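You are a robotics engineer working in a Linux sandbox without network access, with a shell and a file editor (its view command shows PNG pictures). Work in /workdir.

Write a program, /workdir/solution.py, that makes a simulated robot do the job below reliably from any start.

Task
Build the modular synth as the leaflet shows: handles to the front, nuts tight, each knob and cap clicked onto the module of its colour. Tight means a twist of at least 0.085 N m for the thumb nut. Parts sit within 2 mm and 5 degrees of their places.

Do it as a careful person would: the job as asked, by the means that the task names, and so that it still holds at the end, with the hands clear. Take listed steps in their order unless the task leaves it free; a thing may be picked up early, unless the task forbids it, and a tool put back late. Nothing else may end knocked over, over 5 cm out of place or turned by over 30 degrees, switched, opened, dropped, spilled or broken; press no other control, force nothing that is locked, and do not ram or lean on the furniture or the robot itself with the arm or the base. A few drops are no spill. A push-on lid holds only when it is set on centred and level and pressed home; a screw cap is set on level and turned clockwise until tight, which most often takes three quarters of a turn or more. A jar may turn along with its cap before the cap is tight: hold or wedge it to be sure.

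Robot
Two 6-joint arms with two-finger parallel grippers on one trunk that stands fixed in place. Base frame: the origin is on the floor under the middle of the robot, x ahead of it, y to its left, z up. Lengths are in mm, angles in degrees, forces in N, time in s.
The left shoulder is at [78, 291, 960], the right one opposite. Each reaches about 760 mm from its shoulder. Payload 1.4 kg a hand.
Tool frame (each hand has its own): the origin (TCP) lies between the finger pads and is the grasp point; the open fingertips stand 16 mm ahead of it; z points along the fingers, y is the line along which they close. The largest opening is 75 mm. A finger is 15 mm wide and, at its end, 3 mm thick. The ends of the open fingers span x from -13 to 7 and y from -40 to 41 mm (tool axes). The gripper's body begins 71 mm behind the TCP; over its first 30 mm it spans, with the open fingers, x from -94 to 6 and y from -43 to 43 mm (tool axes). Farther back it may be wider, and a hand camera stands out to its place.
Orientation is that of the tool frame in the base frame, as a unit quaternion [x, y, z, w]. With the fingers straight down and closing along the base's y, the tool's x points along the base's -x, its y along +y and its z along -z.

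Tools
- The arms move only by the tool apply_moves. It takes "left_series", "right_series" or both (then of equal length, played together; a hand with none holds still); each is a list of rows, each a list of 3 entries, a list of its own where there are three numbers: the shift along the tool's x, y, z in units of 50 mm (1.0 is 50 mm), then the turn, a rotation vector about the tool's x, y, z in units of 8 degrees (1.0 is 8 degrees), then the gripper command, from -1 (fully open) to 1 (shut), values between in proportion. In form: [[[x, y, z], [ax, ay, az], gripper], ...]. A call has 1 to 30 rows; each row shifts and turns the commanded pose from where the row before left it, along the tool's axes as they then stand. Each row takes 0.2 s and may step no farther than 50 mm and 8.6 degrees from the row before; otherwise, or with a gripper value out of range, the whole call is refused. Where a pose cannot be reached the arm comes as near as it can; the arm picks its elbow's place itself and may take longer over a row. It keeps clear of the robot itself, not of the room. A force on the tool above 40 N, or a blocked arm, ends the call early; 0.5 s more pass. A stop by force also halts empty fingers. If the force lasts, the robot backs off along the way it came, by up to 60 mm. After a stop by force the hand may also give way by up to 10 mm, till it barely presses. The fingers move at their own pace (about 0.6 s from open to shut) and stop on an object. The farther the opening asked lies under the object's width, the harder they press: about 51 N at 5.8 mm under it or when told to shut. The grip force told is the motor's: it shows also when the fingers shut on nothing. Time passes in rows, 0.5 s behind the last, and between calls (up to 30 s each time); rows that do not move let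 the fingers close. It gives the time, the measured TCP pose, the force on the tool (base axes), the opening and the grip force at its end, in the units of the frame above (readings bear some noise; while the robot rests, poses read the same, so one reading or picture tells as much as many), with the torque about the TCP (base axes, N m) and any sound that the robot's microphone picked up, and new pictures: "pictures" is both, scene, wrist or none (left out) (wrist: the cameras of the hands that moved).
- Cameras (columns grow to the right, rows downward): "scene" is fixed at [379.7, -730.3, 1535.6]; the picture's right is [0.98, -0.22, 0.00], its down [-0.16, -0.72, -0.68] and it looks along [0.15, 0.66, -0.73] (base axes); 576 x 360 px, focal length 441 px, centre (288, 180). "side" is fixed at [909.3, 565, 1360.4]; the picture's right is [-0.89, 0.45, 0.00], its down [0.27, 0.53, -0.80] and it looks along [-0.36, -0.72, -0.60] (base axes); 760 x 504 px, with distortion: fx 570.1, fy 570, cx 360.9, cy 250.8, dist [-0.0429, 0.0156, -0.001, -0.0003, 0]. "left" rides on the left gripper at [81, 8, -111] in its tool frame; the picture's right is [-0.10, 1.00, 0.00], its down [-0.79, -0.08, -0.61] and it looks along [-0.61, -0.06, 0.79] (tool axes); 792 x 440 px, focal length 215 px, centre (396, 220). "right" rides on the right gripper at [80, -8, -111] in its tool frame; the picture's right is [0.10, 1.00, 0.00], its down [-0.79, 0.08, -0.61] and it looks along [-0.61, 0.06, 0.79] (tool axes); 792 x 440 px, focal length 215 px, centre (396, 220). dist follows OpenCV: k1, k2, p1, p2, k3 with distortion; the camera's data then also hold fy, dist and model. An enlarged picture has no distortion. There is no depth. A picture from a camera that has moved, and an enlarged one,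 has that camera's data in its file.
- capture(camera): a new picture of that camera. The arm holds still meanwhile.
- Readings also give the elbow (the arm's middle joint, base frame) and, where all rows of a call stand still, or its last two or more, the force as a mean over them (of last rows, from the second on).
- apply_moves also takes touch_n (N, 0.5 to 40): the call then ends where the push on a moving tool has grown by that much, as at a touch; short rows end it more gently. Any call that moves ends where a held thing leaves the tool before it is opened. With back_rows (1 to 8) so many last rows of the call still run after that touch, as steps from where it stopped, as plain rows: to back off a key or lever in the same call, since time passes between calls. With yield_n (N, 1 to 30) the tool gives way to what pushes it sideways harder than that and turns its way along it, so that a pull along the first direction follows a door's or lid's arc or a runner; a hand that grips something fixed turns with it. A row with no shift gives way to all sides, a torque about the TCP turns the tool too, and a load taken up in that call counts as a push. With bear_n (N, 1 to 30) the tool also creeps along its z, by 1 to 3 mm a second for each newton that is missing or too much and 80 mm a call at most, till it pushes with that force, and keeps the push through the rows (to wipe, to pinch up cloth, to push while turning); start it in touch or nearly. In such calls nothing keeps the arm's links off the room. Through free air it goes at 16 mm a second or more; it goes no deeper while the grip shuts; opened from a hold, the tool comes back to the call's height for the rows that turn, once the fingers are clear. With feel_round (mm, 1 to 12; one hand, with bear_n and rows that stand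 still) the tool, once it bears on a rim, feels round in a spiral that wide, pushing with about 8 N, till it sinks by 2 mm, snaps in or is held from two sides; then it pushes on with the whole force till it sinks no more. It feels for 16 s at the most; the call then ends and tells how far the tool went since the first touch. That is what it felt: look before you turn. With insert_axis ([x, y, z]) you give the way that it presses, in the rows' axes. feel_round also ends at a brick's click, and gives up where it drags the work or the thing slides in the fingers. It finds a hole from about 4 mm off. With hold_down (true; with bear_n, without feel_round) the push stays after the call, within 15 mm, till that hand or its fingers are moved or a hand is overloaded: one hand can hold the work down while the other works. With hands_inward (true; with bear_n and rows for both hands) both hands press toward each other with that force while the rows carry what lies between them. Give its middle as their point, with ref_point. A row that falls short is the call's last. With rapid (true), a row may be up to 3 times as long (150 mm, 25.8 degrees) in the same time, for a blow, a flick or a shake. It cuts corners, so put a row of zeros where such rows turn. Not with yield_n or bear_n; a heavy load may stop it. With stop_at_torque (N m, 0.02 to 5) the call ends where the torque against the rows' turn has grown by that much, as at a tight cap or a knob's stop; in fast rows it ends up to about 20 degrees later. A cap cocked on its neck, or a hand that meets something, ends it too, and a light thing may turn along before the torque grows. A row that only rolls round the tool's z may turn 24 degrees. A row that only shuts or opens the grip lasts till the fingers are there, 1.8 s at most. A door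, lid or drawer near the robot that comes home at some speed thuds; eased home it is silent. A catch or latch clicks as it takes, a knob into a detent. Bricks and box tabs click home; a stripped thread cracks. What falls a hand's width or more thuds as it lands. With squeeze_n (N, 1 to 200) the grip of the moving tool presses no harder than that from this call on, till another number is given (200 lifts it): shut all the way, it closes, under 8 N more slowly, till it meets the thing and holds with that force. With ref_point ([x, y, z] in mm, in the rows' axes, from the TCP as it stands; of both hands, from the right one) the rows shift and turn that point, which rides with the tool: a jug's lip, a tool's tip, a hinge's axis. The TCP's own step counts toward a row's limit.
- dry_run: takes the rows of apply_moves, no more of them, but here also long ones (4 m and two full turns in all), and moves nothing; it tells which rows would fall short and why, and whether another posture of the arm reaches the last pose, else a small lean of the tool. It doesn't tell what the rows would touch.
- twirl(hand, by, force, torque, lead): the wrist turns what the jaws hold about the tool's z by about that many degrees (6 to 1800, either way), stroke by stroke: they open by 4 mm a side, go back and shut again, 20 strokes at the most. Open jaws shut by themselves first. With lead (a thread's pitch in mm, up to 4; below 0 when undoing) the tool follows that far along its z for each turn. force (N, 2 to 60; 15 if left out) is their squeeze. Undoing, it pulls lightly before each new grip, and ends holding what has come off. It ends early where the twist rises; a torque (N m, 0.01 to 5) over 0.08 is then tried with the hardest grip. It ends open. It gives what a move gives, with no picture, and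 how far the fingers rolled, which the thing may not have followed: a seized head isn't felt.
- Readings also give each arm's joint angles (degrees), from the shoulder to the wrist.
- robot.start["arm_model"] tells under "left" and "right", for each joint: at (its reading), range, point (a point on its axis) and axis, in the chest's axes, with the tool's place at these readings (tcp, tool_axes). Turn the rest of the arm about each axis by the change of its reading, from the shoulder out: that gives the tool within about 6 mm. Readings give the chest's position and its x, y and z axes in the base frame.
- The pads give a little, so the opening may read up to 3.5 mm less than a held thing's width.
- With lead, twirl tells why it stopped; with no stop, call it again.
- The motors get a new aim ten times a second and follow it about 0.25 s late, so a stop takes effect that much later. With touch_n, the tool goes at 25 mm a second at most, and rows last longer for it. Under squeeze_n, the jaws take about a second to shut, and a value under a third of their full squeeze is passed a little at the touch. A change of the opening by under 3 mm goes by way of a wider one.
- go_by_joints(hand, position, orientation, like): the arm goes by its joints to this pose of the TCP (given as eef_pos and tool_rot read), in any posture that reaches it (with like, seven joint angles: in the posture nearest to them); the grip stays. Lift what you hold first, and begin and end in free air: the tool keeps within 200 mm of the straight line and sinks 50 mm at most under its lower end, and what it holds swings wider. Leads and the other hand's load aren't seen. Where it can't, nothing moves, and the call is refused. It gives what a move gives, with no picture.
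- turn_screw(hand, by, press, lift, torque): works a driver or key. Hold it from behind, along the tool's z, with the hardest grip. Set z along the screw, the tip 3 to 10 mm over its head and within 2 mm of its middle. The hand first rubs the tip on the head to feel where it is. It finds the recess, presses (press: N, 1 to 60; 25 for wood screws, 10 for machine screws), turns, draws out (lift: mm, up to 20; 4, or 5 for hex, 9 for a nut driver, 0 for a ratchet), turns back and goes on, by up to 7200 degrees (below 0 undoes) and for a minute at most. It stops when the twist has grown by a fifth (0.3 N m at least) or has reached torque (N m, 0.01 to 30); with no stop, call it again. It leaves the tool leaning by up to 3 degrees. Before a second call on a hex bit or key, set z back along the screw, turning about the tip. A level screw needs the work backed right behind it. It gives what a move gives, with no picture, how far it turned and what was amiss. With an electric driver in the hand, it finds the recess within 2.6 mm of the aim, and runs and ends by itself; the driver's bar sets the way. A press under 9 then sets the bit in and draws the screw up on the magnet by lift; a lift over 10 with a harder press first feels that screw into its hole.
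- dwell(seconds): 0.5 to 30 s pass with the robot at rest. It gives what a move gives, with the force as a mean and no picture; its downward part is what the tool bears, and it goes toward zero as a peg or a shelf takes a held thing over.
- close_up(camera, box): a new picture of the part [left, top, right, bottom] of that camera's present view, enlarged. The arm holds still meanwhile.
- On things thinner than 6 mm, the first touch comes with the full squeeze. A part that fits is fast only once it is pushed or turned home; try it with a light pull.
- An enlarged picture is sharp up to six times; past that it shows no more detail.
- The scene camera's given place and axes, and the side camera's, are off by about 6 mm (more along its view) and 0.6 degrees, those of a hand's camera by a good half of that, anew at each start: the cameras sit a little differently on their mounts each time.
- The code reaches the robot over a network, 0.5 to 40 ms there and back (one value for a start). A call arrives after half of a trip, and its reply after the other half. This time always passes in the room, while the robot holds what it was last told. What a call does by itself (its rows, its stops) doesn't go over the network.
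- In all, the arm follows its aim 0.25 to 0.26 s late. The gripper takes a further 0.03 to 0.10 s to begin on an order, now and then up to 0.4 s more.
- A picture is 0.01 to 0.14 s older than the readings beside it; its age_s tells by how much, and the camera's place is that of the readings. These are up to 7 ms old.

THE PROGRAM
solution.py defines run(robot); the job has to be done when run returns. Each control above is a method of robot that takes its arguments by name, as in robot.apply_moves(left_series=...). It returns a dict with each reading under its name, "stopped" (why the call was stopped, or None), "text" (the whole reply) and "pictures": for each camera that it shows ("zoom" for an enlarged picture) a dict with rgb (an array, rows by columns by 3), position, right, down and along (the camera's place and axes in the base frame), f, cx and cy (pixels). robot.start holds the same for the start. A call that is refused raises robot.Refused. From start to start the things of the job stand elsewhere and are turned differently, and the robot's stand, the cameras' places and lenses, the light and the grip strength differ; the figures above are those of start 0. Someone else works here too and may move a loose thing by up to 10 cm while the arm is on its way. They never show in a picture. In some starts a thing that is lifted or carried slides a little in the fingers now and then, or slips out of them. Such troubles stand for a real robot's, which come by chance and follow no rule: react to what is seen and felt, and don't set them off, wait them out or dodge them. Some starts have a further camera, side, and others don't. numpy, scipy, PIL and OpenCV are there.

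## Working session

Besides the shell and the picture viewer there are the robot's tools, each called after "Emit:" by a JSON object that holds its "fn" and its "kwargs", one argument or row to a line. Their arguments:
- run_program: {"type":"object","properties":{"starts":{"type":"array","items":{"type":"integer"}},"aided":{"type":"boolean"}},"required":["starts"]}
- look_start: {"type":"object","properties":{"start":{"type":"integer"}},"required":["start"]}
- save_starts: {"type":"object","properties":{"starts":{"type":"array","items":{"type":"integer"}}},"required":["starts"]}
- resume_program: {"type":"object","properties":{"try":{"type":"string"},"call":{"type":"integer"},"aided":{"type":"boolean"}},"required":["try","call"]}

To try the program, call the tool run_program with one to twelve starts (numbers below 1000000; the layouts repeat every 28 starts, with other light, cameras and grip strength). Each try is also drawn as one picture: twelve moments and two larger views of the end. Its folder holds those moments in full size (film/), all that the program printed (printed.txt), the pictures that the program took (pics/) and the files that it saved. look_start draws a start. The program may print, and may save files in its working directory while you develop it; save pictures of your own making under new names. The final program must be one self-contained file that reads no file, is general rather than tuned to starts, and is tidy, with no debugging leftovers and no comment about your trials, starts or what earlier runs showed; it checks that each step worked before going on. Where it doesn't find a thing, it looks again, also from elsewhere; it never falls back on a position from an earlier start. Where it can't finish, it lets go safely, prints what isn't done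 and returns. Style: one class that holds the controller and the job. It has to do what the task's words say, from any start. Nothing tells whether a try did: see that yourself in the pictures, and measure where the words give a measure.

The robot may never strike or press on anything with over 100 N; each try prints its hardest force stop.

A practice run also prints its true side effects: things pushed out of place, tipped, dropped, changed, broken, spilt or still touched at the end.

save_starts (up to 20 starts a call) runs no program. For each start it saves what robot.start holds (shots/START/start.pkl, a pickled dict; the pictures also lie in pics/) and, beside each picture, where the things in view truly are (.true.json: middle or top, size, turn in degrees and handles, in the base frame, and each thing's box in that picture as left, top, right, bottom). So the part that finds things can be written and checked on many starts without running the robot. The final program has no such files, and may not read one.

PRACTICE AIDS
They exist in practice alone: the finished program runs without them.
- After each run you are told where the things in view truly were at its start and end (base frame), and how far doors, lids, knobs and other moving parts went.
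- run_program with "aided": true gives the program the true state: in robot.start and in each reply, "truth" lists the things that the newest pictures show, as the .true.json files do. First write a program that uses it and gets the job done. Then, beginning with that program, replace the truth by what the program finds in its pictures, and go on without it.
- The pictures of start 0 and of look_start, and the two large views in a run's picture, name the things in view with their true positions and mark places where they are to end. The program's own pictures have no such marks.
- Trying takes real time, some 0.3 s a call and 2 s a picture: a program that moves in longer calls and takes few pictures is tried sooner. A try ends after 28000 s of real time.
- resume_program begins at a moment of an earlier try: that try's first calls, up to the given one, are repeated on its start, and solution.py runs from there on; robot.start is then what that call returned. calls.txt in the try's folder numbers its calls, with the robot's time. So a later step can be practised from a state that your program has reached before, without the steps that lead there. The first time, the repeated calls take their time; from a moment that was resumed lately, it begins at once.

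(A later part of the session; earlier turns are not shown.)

View /workdir/tmp/a.png

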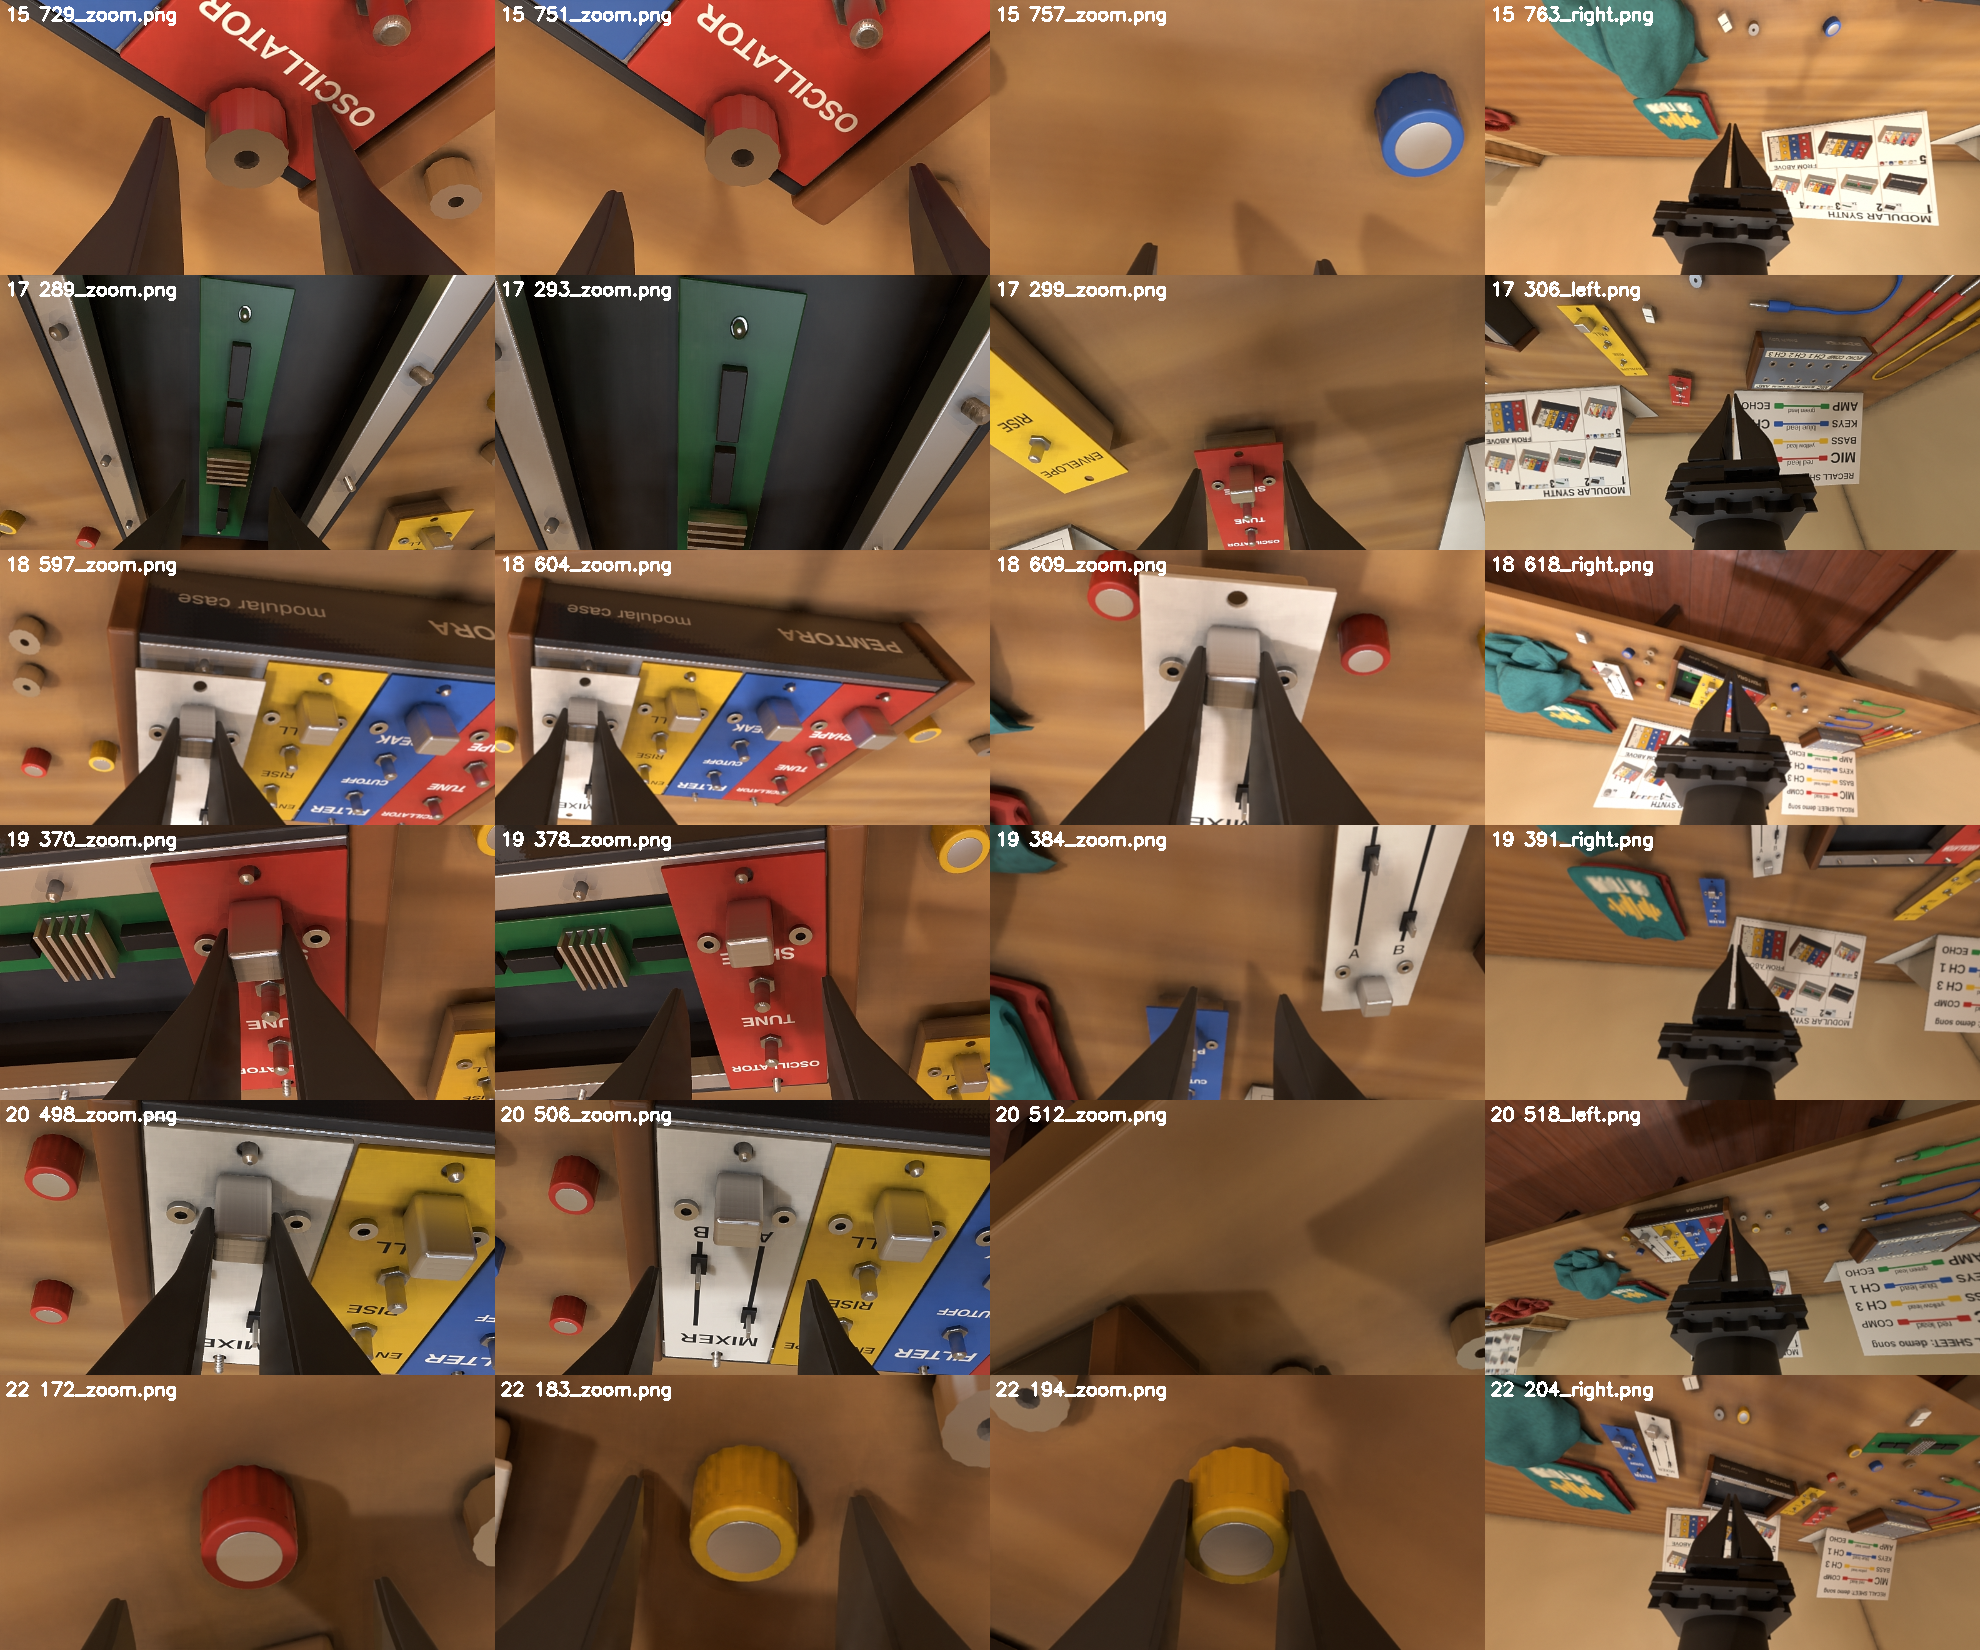

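Emit:
{"fn": "run_program", "kwargs": {
  "starts": [26,27,1008,2017,3026,4035,5044,6053,7006,8015,9024,10033]
}}

```text
start 26: the program ran to its end; ended at 398 s after 493 calls; force stops 0; side effects: none; picture: runs/034_start26/film.png
truly, at the start (base frame, mm): synth case middle [643.0, -72.0, 770.0], turned -94.0 degrees; power board middle [464.0, -63.0, 747.0], turned -60.0 degrees; oscillator module middle [711.0, 216.0, 763.0], turned -96.0 degrees; filter module middle [583.0, -330.0, 763.0], turned -91.0 degrees; envelope module middle [725.0, 126.0, 763.0], turned -75.0 degrees; mixer module middle [629.0, -243.0, 763.0], turned -99.0 degrees; thumb nut middle [420.0, -228.0, 747.0], turned 76.0 degrees; thumb nut middle [449.0, 217.0, 747.0], turned 105.0 degrees; thumb nut middle [431.0, 98.0, 747.0], turned 117.0 degrees; thumb nut middle [514.0, 175.0, 747.0], turned 96.0 degrees; knob middle [462.0, -293.0, 748.0], turned -75.0 degrees; knob middle [397.0, -355.0, 748.0], turned -59.0 degrees; knob middle [401.0, -273.0, 748.0], turned -107.0 degrees; knob middle [390.0, 145.0, 748.0], turned 57.0 degrees; knob middle [483.0, 77.0, 748.0], turned -109.0 degrees; knob middle [515.0, -256.0, 748.0], turned -93.0 degrees
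truly, at the end (base frame, mm): synth case middle [462.0, -16.0, 770.0], turned -102.0 degrees; power board middle [462.0, -16.0, 758.0], turned -102.0 degrees; oscillator module middle [478.0, 58.0, 790.0], turned -102.0 degrees; filter module middle [467.0, 9.0, 790.0], turned -102.0 degrees; envelope module middle [725.0, 126.0, 763.0], turned -75.0 degrees; mixer module middle [704.0, -273.0, 763.0], turned -100.0 degrees; thumb nut middle [420.0, -228.0, 747.0], turned 76.0 degrees; thumb nut middle [449.0, 217.0, 747.0], turned 105.0 degrees; thumb nut middle [558.0, 154.0, 747.0], turned 132.0 degrees; thumb nut middle [514.0, 175.0, 747.0], turned 96.0 degrees; knob middle [462.0, -293.0, 748.0], turned -75.0 degrees; knob middle [397.0, -355.0, 748.0], turned -59.0 degrees; knob middle [401.0, -273.0, 748.0], turned -107.0 degrees; knob middle [390.0, 145.0, 748.0], turned 57.0 degrees; knob middle [486.0, 168.0, 748.0], turned -94.0 degrees; knob middle [515.0, -256.0, 748.0], turned -93.0 degrees
Setback: no hand can bring the yellow module to its seat.
Setback: no hand can bring the yellow module to its seat.
Setback: no hand can bring the yellow module to its seat.
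Setback: no hand can bring the yellow module to its seat.
Setback: no hand can bring the yellow module to its seat.
Setback: no hand can bring the yellow module to its seat.
Setback: no hand can bring the yellow module to its seat.
Not done: yellow module, white module, nut, nut, nut, nut, red knob, red knob, blue knob, blue knob, yellow knob, yellow knob, cap, cap

start 27: the program ran to its end; ended at 1551 s after 1437 calls; force stops 0; side effects: none; picture: runs/034_start27/film.png
truly, at the start (base frame, mm): synth case middle [596.0, -14.0, 770.0], turned -95.0 degrees; power board middle [433.0, 9.0, 747.0], turned -115.0 degrees; oscillator module middle [654.0, 247.0, 763.0], turned -80.0 degrees; filter module middle [558.0, -293.0, 763.0], turned -93.0 degrees; envelope module middle [557.0, 151.0, 763.0], turned -90.0 degrees; mixer module middle [543.0, -190.0, 763.0], turned -92.0 degrees; thumb nut middle [389.0, -119.0, 747.0], turned 108.0 degrees; thumb nut middle [326.0, 265.0, 747.0], turned 98.0 degrees; thumb nut middle [338.0, 166.0, 747.0], turned -121.0 degrees; thumb nut middle [475.0, 208.0, 747.0], turned 121.0 degrees; knob middle [480.0, -132.0, 748.0], turned -106.0 degrees; knob middle [422.0, -312.0, 748.0], turned -93.0 degrees; knob middle [436.0, -241.0, 748.0], turned -88.0 degrees; knob middle [433.0, 286.0, 748.0], turned -26.0 degrees; knob middle [335.0, 23.0, 748.0], turned -127.0 degrees; knob middle [353.0, -114.0, 748.0], turned -63.0 degrees
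truly, at the end (base frame, mm): synth case middle [401.0, -10.0, 770.0], turned -101.0 degrees; power board middle [402.0, -10.0, 758.0], turned -100.0 degrees; oscillator module middle [416.0, 65.0, 790.0], turned -101.0 degrees; filter module middle [407.0, 16.0, 790.0], turned -100.0 degrees; envelope module middle [397.0, -35.0, 790.0], turned -101.0 degrees; mixer module middle [388.0, -85.0, 790.0], turned -101.0 degrees; thumb nut middle [448.0, -96.0, 801.0], turned 81.0 degrees; thumb nut middle [457.0, -46.0, 801.0], turned 62.0 degrees; thumb nut middle [466.0, 4.0, 801.0], turned -163.0 degrees; thumb nut middle [476.0, 54.0, 801.0], turned 86.0 degrees; knob middle [442.0, 60.0, 804.0], turned -10.0 degrees; knob middle [404.0, 67.0, 804.0], turned 62.0 degrees; knob middle [395.0, 18.0, 804.0], turned -51.0 degrees; knob middle [432.0, 11.0, 804.0], turned -66.0 degrees; knob middle [423.0, -40.0, 804.0], turned -138.0 degrees; knob middle [386.0, -33.0, 804.0], turned -89.0 degrees
The synth is built.

start 1008: the program ran to its end; ended at 1616 s after 1417 calls; force stops 0; side effects: none; picture: runs/034_start1008/film.png
truly, at the start (base frame, mm): synth case middle [627.0, -70.0, 770.0], turned -96.0 degrees; power board middle [467.0, -39.0, 747.0], turned 113.0 degrees; oscillator module middle [572.0, 205.0, 763.0], turned -90.0 degrees; filter module middle [642.0, -333.0, 763.0], turned -86.0 degrees; envelope module middle [633.0, 130.0, 763.0], turned -85.0 degrees; mixer module middle [653.0, -254.0, 763.0], turned -94.0 degrees; thumb nut middle [535.0, -284.0, 747.0], turned -139.0 degrees; thumb nut middle [505.0, 266.0, 747.0], turned -160.0 degrees; thumb nut middle [414.0, 101.0, 747.0], turned -101.0 degrees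; thumb nut middle [485.0, 151.0, 747.0], turned 93.0 degrees; knob middle [417.0, -201.0, 748.0], turned -65.0 degrees; knob middle [608.0, -402.0, 748.0], turned -103.0 degrees; knob middle [460.0, -306.0, 748.0], turned -117.0 degrees; knob middle [434.0, 179.0, 748.0], turned -80.0 degrees; knob middle [491.0, 110.0, 748.0], turned -62.0 degrees; knob middle [499.0, -284.0, 748.0], turned -94.0 degrees
truly, at the end (base frame, mm): synth case middle [446.0, -51.0, 770.0], turned -101.0 degrees; power board middle [447.0, -51.0, 758.0], turned 79.0 degrees; oscillator module middle [459.0, 23.0, 790.0], turned -101.0 degrees; filter module middle [451.0, -27.0, 790.0], turned -101.0 degrees; envelope module middle [441.0, -77.0, 790.0], turned -101.0 degrees; mixer module middle [432.0, -127.0, 790.0], turned -100.0 degrees; thumb nut middle [492.0, -138.0, 801.0], turned -144.0 degrees; thumb nut middle [520.0, 12.0, 801.0], turned 145.0 degrees; thumb nut middle [501.0, -88.0, 801.0], turned -147.0 degrees; thumb nut middle [511.0, -38.0, 801.0], turned 41.0 degrees; knob middle [485.0, 18.0, 804.0], turned -47.0 degrees; knob middle [448.0, 25.0, 804.0], turned 6.0 degrees; knob middle [477.0, -32.0, 804.0], turned -52.0 degrees; knob middle [439.0, -25.0, 804.0], turned -105.0 degrees; knob middle [429.0, -74.0, 804.0], turned -73.0 degrees; knob middle [467.0, -81.0, 804.0], turned -60.0 degrees
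The synth is built.

start 2017: the program ran to its end; ended at 1722 s after 1550 calls; force stops 0; side effects: none; picture: runs/034_start2017/film.png
truly, at the start (base frame, mm): synth case middle [662.0, 105.0, 770.0], turned -83.0 degrees; power board middle [515.0, 68.0, 747.0], turned -95.0 degrees; oscillator module middle [670.0, 381.0, 763.0], turned -117.0 degrees; filter module middle [674.0, -194.0, 763.0], turned -76.0 degrees; envelope module middle [697.0, 281.0, 763.0], turned -88.0 degrees; mixer module middle [674.0, -87.0, 763.0], turned -92.0 degrees; thumb nut middle [426.0, -16.0, 747.0], turned 89.0 degrees; thumb nut middle [589.0, 301.0, 747.0], turned 80.0 degrees; thumb nut middle [490.0, 205.0, 747.0], turned 59.0 degrees; thumb nut middle [467.0, 244.0, 747.0], turned -158.0 degrees; knob middle [493.0, -79.0, 748.0], turned -94.0 degrees; knob middle [456.0, -82.0, 748.0], turned -70.0 degrees; knob middle [559.0, -185.0, 748.0], turned -73.0 degrees; knob middle [543.0, 373.0, 748.0], turned -72.0 degrees; knob middle [571.0, 261.0, 748.0], turned -83.0 degrees; knob middle [533.0, -100.0, 748.0], turned -67.0 degrees
truly, at the end (base frame, mm): synth case middle [494.0, 97.0, 770.0], turned -77.0 degrees; power board middle [494.0, 96.0, 758.0], turned 103.0 degrees; oscillator module middle [477.0, 171.0, 790.0], turned -77.0 degrees; filter module middle [489.0, 122.0, 790.0], turned -77.0 degrees; envelope module middle [500.0, 72.0, 790.0], turned -78.0 degrees; mixer module middle [512.0, 22.0, 790.0], turned -77.0 degrees; thumb nut middle [559.0, 86.0, 801.0], turned 17.0 degrees; thumb nut middle [570.0, 36.0, 801.0], turned 16.0 degrees; thumb nut middle [536.0, 185.0, 801.0], turned 25.0 degrees; thumb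 nut middle [548.0, 135.0, 801.0], turned 170.0 degrees; knob middle [465.0, 168.0, 804.0], turned -67.0 degrees; knob middle [502.0, 177.0, 804.0], turned -57.0 degrees; knob middle [477.0, 119.0, 804.0], turned -46.0 degrees; knob middle [514.0, 128.0, 804.0], turned -105.0 degrees; knob middle [526.0, 78.0, 804.0], turned -102.0 degrees; knob middle [488.0, 70.0, 804.0], turned -41.0 degrees
Setback: the nut is not seen where it was expected.
The synth is built.

start 3026: the program ran to its end; ended at 1731 s after 1416 calls; force stops 0; side effects: none; picture: runs/034_start3026/film.png
truly, at the start (base frame, mm): synth case middle [475.0, 42.0, 770.0], turned -97.0 degrees; power board middle [326.0, 52.0, 747.0], turned -106.0 degrees; oscillator module middle [535.0, 327.0, 763.0], turned -88.0 degrees; filter module middle [510.0, -260.0, 763.0], turned -86.0 degrees; envelope module middle [500.0, 237.0, 763.0], turned 86.0 degrees; mixer module middle [537.0, -162.0, 763.0], turned -66.0 degrees; thumb nut middle [336.0, -140.0, 747.0], turned 125.0 degrees; thumb nut middle [339.0, 340.0, 747.0], turned 122.0 degrees; thumb nut middle [334.0, 178.0, 747.0], turned 95.0 degrees; thumb nut middle [280.0, 204.0, 747.0], turned 122.0 degrees; knob middle [383.0, -176.0, 748.0], turned -108.0 degrees; knob middle [433.0, -161.0, 748.0], turned -62.0 degrees; knob middle [334.0, -90.0, 748.0], turned -74.0 degrees; knob middle [340.0, 216.0, 748.0], turned 128.0 degrees; knob middle [403.0, 214.0, 748.0], turned -110.0 degrees; knob middle [406.0, -119.0, 748.0], turned -69.0 degrees
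truly, at the end (base frame, mm): synth case middle [474.0, 42.0, 770.0], turned -97.0 degrees; power board middle [474.0, 42.0, 758.0], turned -97.0 degrees; oscillator module middle [484.0, 117.0, 790.0], turned -97.0 degrees; filter module middle [477.0, 67.0, 790.0], turned -97.0 degrees; envelope module middle [470.0, 16.0, 790.0], turned -97.0 degrees; mixer module middle [465.0, -34.0, 790.0], turned -97.0 degrees; thumb nut middle [545.0, 110.0, 801.0], turned 129.0 degrees; thumb nut middle [538.0, 60.0, 801.0], turned -8.0 degrees; thumb nut middle [526.0, -41.0, 801.0], turned 34.0 degrees; thumb nut middle [532.0, 9.0, 801.0], turned -4.0 degrees; knob middle [510.0, 114.0, 804.0], turned -70.0 degrees; knob middle [472.0, 119.0, 804.0], turned -38.0 degrees; knob middle [502.0, 63.0, 804.0], turned -36.0 degrees; knob middle [465.0, 68.0, 804.0], turned 92.0 degrees; knob middle [496.0, 13.0, 804.0], turned -132.0 degrees; knob middle [459.0, 18.0, 804.0], turned -61.0 degrees
Setback: the board is not seen where it was expected.
The synth is built.

start 4035: the program ran to its end; ended at 1548 s after 1385 calls; force stops 0; side effects: none; picture: runs/034_start4035/film.png
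truly, at the start (base frame, mm): synth case middle [571.0, 35.0, 770.0], turned -103.0 degrees; power board middle [431.0, 9.0, 747.0], turned -85.0 degrees; oscillator module middle [544.0, 304.0, 763.0], turned -89.0 degrees; filter module middle [586.0, -243.0, 763.0], turned -74.0 degrees; envelope module middle [592.0, 222.0, 763.0], turned -87.0 degrees; mixer module middle [614.0, -152.0, 763.0], turned -87.0 degrees; thumb nut middle [377.0, -30.0, 747.0], turned 81.0 degrees; thumb nut middle [357.0, 286.0, 747.0], turned -55.0 degrees; thumb nut middle [491.0, 240.0, 747.0], turned -104.0 degrees; thumb nut middle [363.0, 136.0, 747.0], turned 108.0 degrees; knob middle [459.0, -180.0, 748.0], turned -99.0 degrees; knob middle [448.0, -275.0, 748.0], turned 156.0 degrees; knob middle [329.0, -199.0, 748.0], turned -96.0 degrees; knob middle [335.0, 203.0, 748.0], turned -106.0 degrees; knob middle [475.0, 204.0, 748.0], turned -103.0 degrees; knob middle [474.0, -128.0, 748.0], turned -69.0 degrees
truly, at the end (base frame, mm): synth case middle [414.0, 33.0, 770.0], turned -106.0 degrees; power board middle [414.0, 33.0, 758.0], turned -106.0 degrees; oscillator module middle [435.0, 107.0, 790.0], turned -106.0 degrees; filter module middle [420.0, 58.0, 790.0], turned -106.0 degrees; envelope module middle [406.0, 9.0, 790.0], turned -107.0 degrees; mixer module middle [392.0, -40.0, 790.0], turned -106.0 degrees; thumb nut middle [451.0, -57.0, 801.0], turned 60.0 degrees; thumb nut middle [480.0, 40.0, 801.0], turned -113.0 degrees; thumb nut middle [466.0, -9.0, 801.0], turned 180.0 degrees; thumb nut middle [494.0, 89.0, 801.0], turned 75.0 degrees; knob middle [460.0, 100.0, 804.0], turned -71.0 degrees; knob middle [423.0, 110.0, 804.0], turned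 -56.0 degrees; knob middle [409.0, 61.0, 804.0], turned -68.0 degrees; knob middle [445.0, 51.0, 804.0], turned -122.0 degrees; knob middle [431.0, 2.0, 804.0], turned -120.0 degrees; knob middle [395.0, 13.0, 804.0], turned -71.0 degrees
Setback: the board is not seen where it was expected.
The synth is built.

start 5044: the program ran to its end; ended at 1538 s after 1402 calls; force stops 0; side effects: none; picture: runs/034_start5044/film.png
truly, at the start (base frame, mm): synth case middle [607.0, -88.0, 770.0], turned -92.0 degrees; power board middle [412.0, -42.0, 747.0], turned 125.0 degrees; oscillator module middle [612.0, 190.0, 763.0], turned -86.0 degrees; filter module middle [541.0, -357.0, 763.0], turned -98.0 degrees; envelope module middle [587.0, 104.0, 763.0], turned -86.0 degrees; mixer module middle [536.0, -247.0, 763.0], turned -89.0 degrees; thumb nut middle [359.0, -205.0, 747.0], turned 114.0 degrees; thumb nut middle [400.0, 239.0, 747.0], turned 56.0 degrees; thumb nut middle [422.0, 194.0, 747.0], turned 95.0 degrees; thumb nut middle [415.0, 122.0, 747.0], turned 89.0 degrees; knob middle [498.0, -177.0, 748.0], turned -120.0 degrees; knob middle [331.0, -278.0, 748.0], turned -95.0 degrees; knob middle [421.0, -172.0, 748.0], turned -84.0 degrees; knob middle [455.0, 240.0, 748.0], turned -114.0 degrees; knob middle [451.0, 124.0, 748.0], turned -129.0 degrees; knob middle [433.0, -269.0, 748.0], turned -78.0 degrees
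truly, at the end (base frame, mm): synth case middle [410.0, -42.0, 770.0], turned -97.0 degrees; power board middle [411.0, -43.0, 758.0], turned 83.0 degrees; oscillator module middle [420.0, 33.0, 790.0], turned -97.0 degrees; filter module middle [414.0, -17.0, 790.0], turned -97.0 degrees; envelope module middle [408.0, -67.0, 790.0], turned -97.0 degrees; mixer module middle [401.0, -118.0, 790.0], turned -96.0 degrees; thumb nut middle [462.0, -125.0, 801.0], turned 92.0 degrees; thumb nut middle [468.0, -75.0, 801.0], turned 2.0 degrees; thumb nut middle [481.0, 26.0, 801.0], turned 44.0 degrees; thumb nut middle [474.0, -24.0, 801.0], turned 51.0 degrees; knob middle [446.0, 30.0, 804.0], turned -68.0 degrees; knob middle [408.0, 35.0, 804.0], turned -57.0 degrees; knob middle [402.0, -15.0, 804.0], turned -61.0 degrees; knob middle [440.0, -20.0, 804.0], turned -136.0 degrees; knob middle [396.0, -66.0, 804.0], turned -150.0 degrees; knob middle [434.0, -71.0, 804.0], turned -55.0 degrees
The synth is built.

start 6053: the program ran to its end; ended at 1409 s after 1134 calls; force stops 0; side effects: none; picture: runs/034_start6053/film.png
truly, at the start (base frame, mm): synth case middle [672.0, -62.0, 770.0], turned -97.0 degrees; power board middle [498.0, -71.0, 747.0], turned -62.0 degrees; oscillator module middle [735.0, 201.0, 763.0], turned -65.0 degrees; filter module middle [669.0, -349.0, 763.0], turned -83.0 degrees; envelope module middle [669.0, 107.0, 763.0], turned -87.0 degrees; mixer module middle [682.0, -243.0, 763.0], turned -86.0 degrees; thumb nut middle [499.0, -233.0, 747.0], turned 111.0 degrees; thumb nut middle [480.0, 180.0, 747.0], turned 67.0 degrees; thumb nut middle [508.0, 114.0, 747.0], turned -4.0 degrees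; thumb nut middle [475.0, 92.0, 747.0], turned 98.0 degrees; knob middle [433.0, -227.0, 748.0], turned -65.0 degrees; knob middle [558.0, -318.0, 748.0], turned -128.0 degrees; knob middle [547.0, -267.0, 748.0], turned -124.0 degrees; knob middle [569.0, 139.0, 748.0], turned -95.0 degrees; knob middle [516.0, 57.0, 748.0], turned 153.0 degrees; knob middle [498.0, -193.0, 748.0], turned -115.0 degrees
truly, at the end (base frame, mm): synth case middle [505.0, -50.0, 770.0], turned -102.0 degrees; power board middle [505.0, -51.0, 758.0], turned 78.0 degrees; oscillator module middle [522.0, 23.0, 790.0], turned -102.0 degrees; filter module middle [512.0, -26.0, 790.0], turned -102.0 degrees; envelope module middle [500.0, -75.0, 790.0], turned -102.0 degrees; mixer module middle [488.0, -125.0, 790.0], turned -102.0 degrees; thumb nut middle [459.0, -307.0, 747.0], turned 113.0 degrees; thumb nut middle [582.0, 11.0, 801.0], turned 28.0 degrees; thumb nut middle [571.0, -39.0, 801.0], turned -47.0 degrees; thumb nut middle [549.0, -138.0, 801.0], turned 55.0 degrees; knob middle [433.0, -227.0, 748.0], turned -65.0 degrees; knob middle [558.0, -318.0, 748.0], turned -128.0 degrees; knob middle [547.0, -267.0, 748.0], turned -124.0 degrees; knob middle [569.0, 139.0, 748.0], turned -95.0 degrees; knob middle [478.0, -219.0, 748.0], turned 108.0 degrees; knob middle [500.0, -190.0, 748.0], turned -116.0 degrees
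Setback: something is in the way to the nut.
Setback: no hand can bring the nut to its seat.
Setback: no hand can bring the nut to its seat.
Setback: no hand can bring the nut to its seat.
Setback: no hand can bring the nut to its seat.
Setback: no hand can bring the nut to its seat.
Setback: no hand can bring the nut to its seat.
Setback: no hand can bring the nut to its seat.
Not done: nut, red knob, red knob, blue knob, blue knob, yellow knob, yellow knob, cap, cap

start 7006: the program ran to its end; ended at 1624 s after 1574 calls; force stops 0; side effects: none; picture: runs/034_start7006/film.png
truly, at the start (base frame, mm): synth case middle [639.0, 48.0, 770.0], turned -97.0 degrees; power board middle [447.0, 12.0, 747.0], turned -128.0 degrees; oscillator module middle [719.0, 318.0, 763.0], turned -60.0 degrees; filter module middle [615.0, -243.0, 763.0], turned -80.0 degrees; envelope module middle [604.0, 219.0, 763.0], turned -90.0 degrees; mixer module middle [602.0, -156.0, 763.0], turned -92.0 degrees; thumb nut middle [407.0, -117.0, 747.0], turned 102.0 degrees; thumb nut middle [416.0, 340.0, 747.0], turned -89.0 degrees; thumb nut middle [455.0, 189.0, 747.0], turned 128.0 degrees; thumb nut middle [545.0, 304.0, 747.0], turned 122.0 degrees; knob middle [481.0, -178.0, 748.0], turned -65.0 degrees; knob middle [484.0, -266.0, 748.0], turned -74.0 degrees; knob middle [414.0, -191.0, 748.0], turned -65.0 degrees; knob middle [399.0, 230.0, 748.0], turned -123.0 degrees; knob middle [494.0, 152.0, 748.0], turned -58.0 degrees; knob middle [476.0, -125.0, 748.0], turned 104.0 degrees
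truly, at the end (base frame, mm): synth case middle [448.0, 46.0, 770.0], turned -91.0 degrees; power board middle [449.0, 45.0, 758.0], turned 89.0 degrees; oscillator module middle [450.0, 121.0, 790.0], turned -91.0 degrees; filter module middle [448.0, 70.0, 790.0], turned -91.0 degrees; envelope module middle [447.0, 20.0, 790.0], turned -91.0 degrees; mixer module middle [447.0, -31.0, 790.0], turned -91.0 degrees; thumb nut middle [508.0, -32.0, 801.0], turned 72.0 degrees; thumb nut middle [510.0, 70.0, 801.0], turned -161.0 degrees; thumb nut middle [509.0, 19.0, 801.0], turned 155.0 degrees; thumb nut middle [510.0, 121.0, 801.0], turned 78.0 degrees; knob middle [476.0, 121.0, 804.0], turned -37.0 degrees; knob middle [438.0, 121.0, 804.0], turned -30.0 degrees; knob middle [436.0, 71.0, 804.0], turned -36.0 degrees; knob middle [474.0, 70.0, 804.0], turned -139.0 degrees; knob middle [473.0, 19.0, 804.0], turned -74.0 degrees; knob middle [435.0, 20.0, 804.0], turned 119.0 degrees
Setback: the yellow module is not seen where it was expected.
The synth is built.

start 8015: the program ran to its end; ended at 1550 s after 1443 calls; force stops 0; side effects: none; picture: runs/034_start8015/film.png
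truly, at the start (base frame, mm): synth case middle [522.0, 103.0, 770.0], turned -97.0 degrees; power board middle [318.0, 82.0, 747.0], turned -110.0 degrees; oscillator module middle [575.0, 377.0, 763.0], turned -128.0 degrees; filter module middle [498.0, -181.0, 763.0], turned -85.0 degrees; envelope module middle [520.0, 265.0, 763.0], turned -90.0 degrees; mixer module middle [553.0, -75.0, 763.0], turned -84.0 degrees; thumb nut middle [448.0, -51.0, 747.0], turned 91.0 degrees; thumb nut middle [411.0, 413.0, 747.0], turned -170.0 degrees; thumb nut middle [312.0, 222.0, 747.0], turned 118.0 degrees; thumb nut middle [415.0, 300.0, 747.0], turned 64.0 degrees; knob middle [342.0, -76.0, 748.0], turned -83.0 degrees; knob middle [330.0, -170.0, 748.0], turned 93.0 degrees; knob middle [439.0, -96.0, 748.0], turned -62.0 degrees; knob middle [321.0, 273.0, 748.0], turned -56.0 degrees; knob middle [371.0, 279.0, 748.0], turned -83.0 degrees; knob middle [385.0, -94.0, 748.0], turned -85.0 degrees
truly, at the end (base frame, mm): synth case middle [397.0, 61.0, 770.0], turned -91.0 degrees; power board middle [397.0, 60.0, 758.0], turned -91.0 degrees; oscillator module middle [398.0, 137.0, 790.0], turned -91.0 degrees; filter module middle [397.0, 85.0, 790.0], turned -91.0 degrees; envelope module middle [397.0, 35.0, 790.0], turned -91.0 degrees; mixer module middle [396.0, -16.0, 790.0], turned -90.0 degrees; thumb nut middle [458.0, 34.0, 801.0], turned 73.0 degrees; thumb nut middle [457.0, -16.0, 801.0], turned 115.0 degrees; thumb nut middle [458.0, 85.0, 801.0], turned 75.0 degrees; thumb nut middle [459.0, 136.0, 801.0], turned 20.0 degrees; knob middle [424.0, 137.0, 804.0], turned -54.0 degrees; knob middle [386.0, 137.0, 804.0], turned 120.0 degrees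; knob middle [385.0, 86.0, 804.0], turned -48.0 degrees; knob middle [423.0, 85.0, 804.0], turned -87.0 degrees; knob middle [423.0, 35.0, 804.0], turned -115.0 degrees; knob middle [385.0, 35.0, 804.0], turned -56.0 degrees
Setback: something is in the way to the case.
The synth is built.

start 9024: the program ran to its end; ended at 1463 s after 1303 calls; force stops 0; side effects: none; picture: runs/034_start9024/film.png
truly, at the start (base frame, mm): synth case middle [588.0, -126.0, 770.0], turned -87.0 degrees; power board middle [408.0, -144.0, 747.0], turned -59.0 degrees; oscillator module middle [596.0, 189.0, 763.0], turned -107.0 degrees; filter module middle [694.0, -381.0, 763.0], turned -73.0 degrees; envelope module middle [573.0, 87.0, 763.0], turned -80.0 degrees; mixer module middle [585.0, -293.0, 763.0], turned -88.0 degrees; thumb nut middle [382.0, -259.0, 747.0], turned 96.0 degrees; thumb nut middle [399.0, 168.0, 747.0], turned -137.0 degrees; thumb nut middle [373.0, 49.0, 747.0], turned 69.0 degrees; thumb nut middle [493.0, 156.0, 747.0], turned -137.0 degrees; knob middle [528.0, -367.0, 748.0], turned -121.0 degrees; knob middle [524.0, -419.0, 748.0], turned -77.0 degrees; knob middle [348.0, -307.0, 748.0], turned -160.0 degrees; knob middle [403.0, -25.0, 748.0], turned -121.0 degrees; knob middle [454.0, -1.0, 748.0], turned -165.0 degrees; knob middle [422.0, -319.0, 748.0], turned -104.0 degrees
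truly, at the end (base frame, mm): synth case middle [405.0, -82.0, 770.0], turned -94.0 degrees; power board middle [405.0, -82.0, 758.0], turned 86.0 degrees; oscillator module middle [409.0, -7.0, 790.0], turned -94.0 degrees; filter module middle [407.0, -57.0, 790.0], turned -94.0 degrees; envelope module middle [403.0, -107.0, 790.0], turned -94.0 degrees; mixer module middle [399.0, -158.0, 790.0], turned -94.0 degrees; thumb nut middle [471.0, -10.0, 801.0], turned 105.0 degrees; thumb nut middle [464.0, -112.0, 801.0], turned 175.0 degrees; thumb nut middle [460.0, -162.0, 801.0], turned -136.0 degrees; thumb nut middle [467.0, -61.0, 801.0], turned 155.0 degrees; knob middle [397.0, -6.0, 804.0], turned -65.0 degrees; knob middle [435.0, -8.0, 804.0], turned -21.0 degrees; knob middle [433.0, -58.0, 804.0], turned -135.0 degrees; knob middle [395.0, -56.0, 804.0], turned -140.0 degrees; knob middle [391.0, -106.0, 804.0], turned -168.0 degrees; knob middle [429.0, -109.0, 804.0], turned -78.0 degrees
The synth is built.

start 10033: the program ran to its end; ended at 1778 s after 1645 calls; force stops 0; side effects: none; picture: runs/034_start10033/film.png
truly, at the start (base frame, mm): synth case middle [618.0, -2.0, 770.0], turned -82.0 degrees; power board middle [428.0, 22.0, 747.0], turned -94.0 degrees; oscillator module middle [597.0, 262.0, 763.0], turned -69.0 degrees; filter module middle [682.0, -283.0, 763.0], turned -104.0 degrees; envelope module middle [620.0, 165.0, 763.0], turned -90.0 degrees; mixer module middle [635.0, -192.0, 763.0], turned -82.0 degrees; thumb nut middle [436.0, -167.0, 747.0], turned 135.0 degrees; thumb nut middle [468.0, 287.0, 747.0], turned 91.0 degrees; thumb nut middle [379.0, 142.0, 747.0], turned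 87.0 degrees; thumb nut middle [495.0, 182.0, 747.0], turned 99.0 degrees; knob middle [398.0, -184.0, 748.0], turned 174.0 degrees; knob middle [496.0, -227.0, 748.0], turned -89.0 degrees; knob middle [493.0, -280.0, 748.0], turned -120.0 degrees; knob middle [407.0, 204.0, 748.0], turned -81.0 degrees; knob middle [498.0, 54.0, 748.0], turned -106.0 degrees; knob middle [537.0, -169.0, 748.0], turned -63.0 degrees
truly, at the end (base frame, mm): synth case middle [457.0, 3.0, 770.0], turned -76.0 degrees; power board middle [457.0, 3.0, 758.0], turned -76.0 degrees; oscillator module middle [439.0, 77.0, 790.0], turned -76.0 degrees; filter module middle [450.0, 27.0, 790.0], turned -76.0 degrees; envelope module middle [462.0, -22.0, 790.0], turned -76.0 degrees; mixer module middle [474.0, -71.0, 790.0], turned -77.0 degrees; thumb nut middle [534.0, -56.0, 801.0], turned 126.0 degrees; thumb nut middle [510.0, 42.0, 801.0], turned 28.0 degrees; thumb nut middle [522.0, -7.0, 801.0], turned 57.0 degrees; thumb nut middle [498.0, 92.0, 801.0], turned 50.0 degrees; knob middle [464.0, 83.0, 804.0], turned -156.0 degrees; knob middle [427.0, 74.0, 804.0], turned -59.0 degrees; knob middle [439.0, 24.0, 804.0], turned -76.0 degrees; knob middle [476.0, 33.0, 804.0], turned -97.0 degrees; knob middle [451.0, -25.0, 804.0], turned -124.0 degrees; knob middle [488.0, -16.0, 804.0], turned -49.0 degrees
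Setback: the red module is not seen where it was expected.
The synth is built.
```

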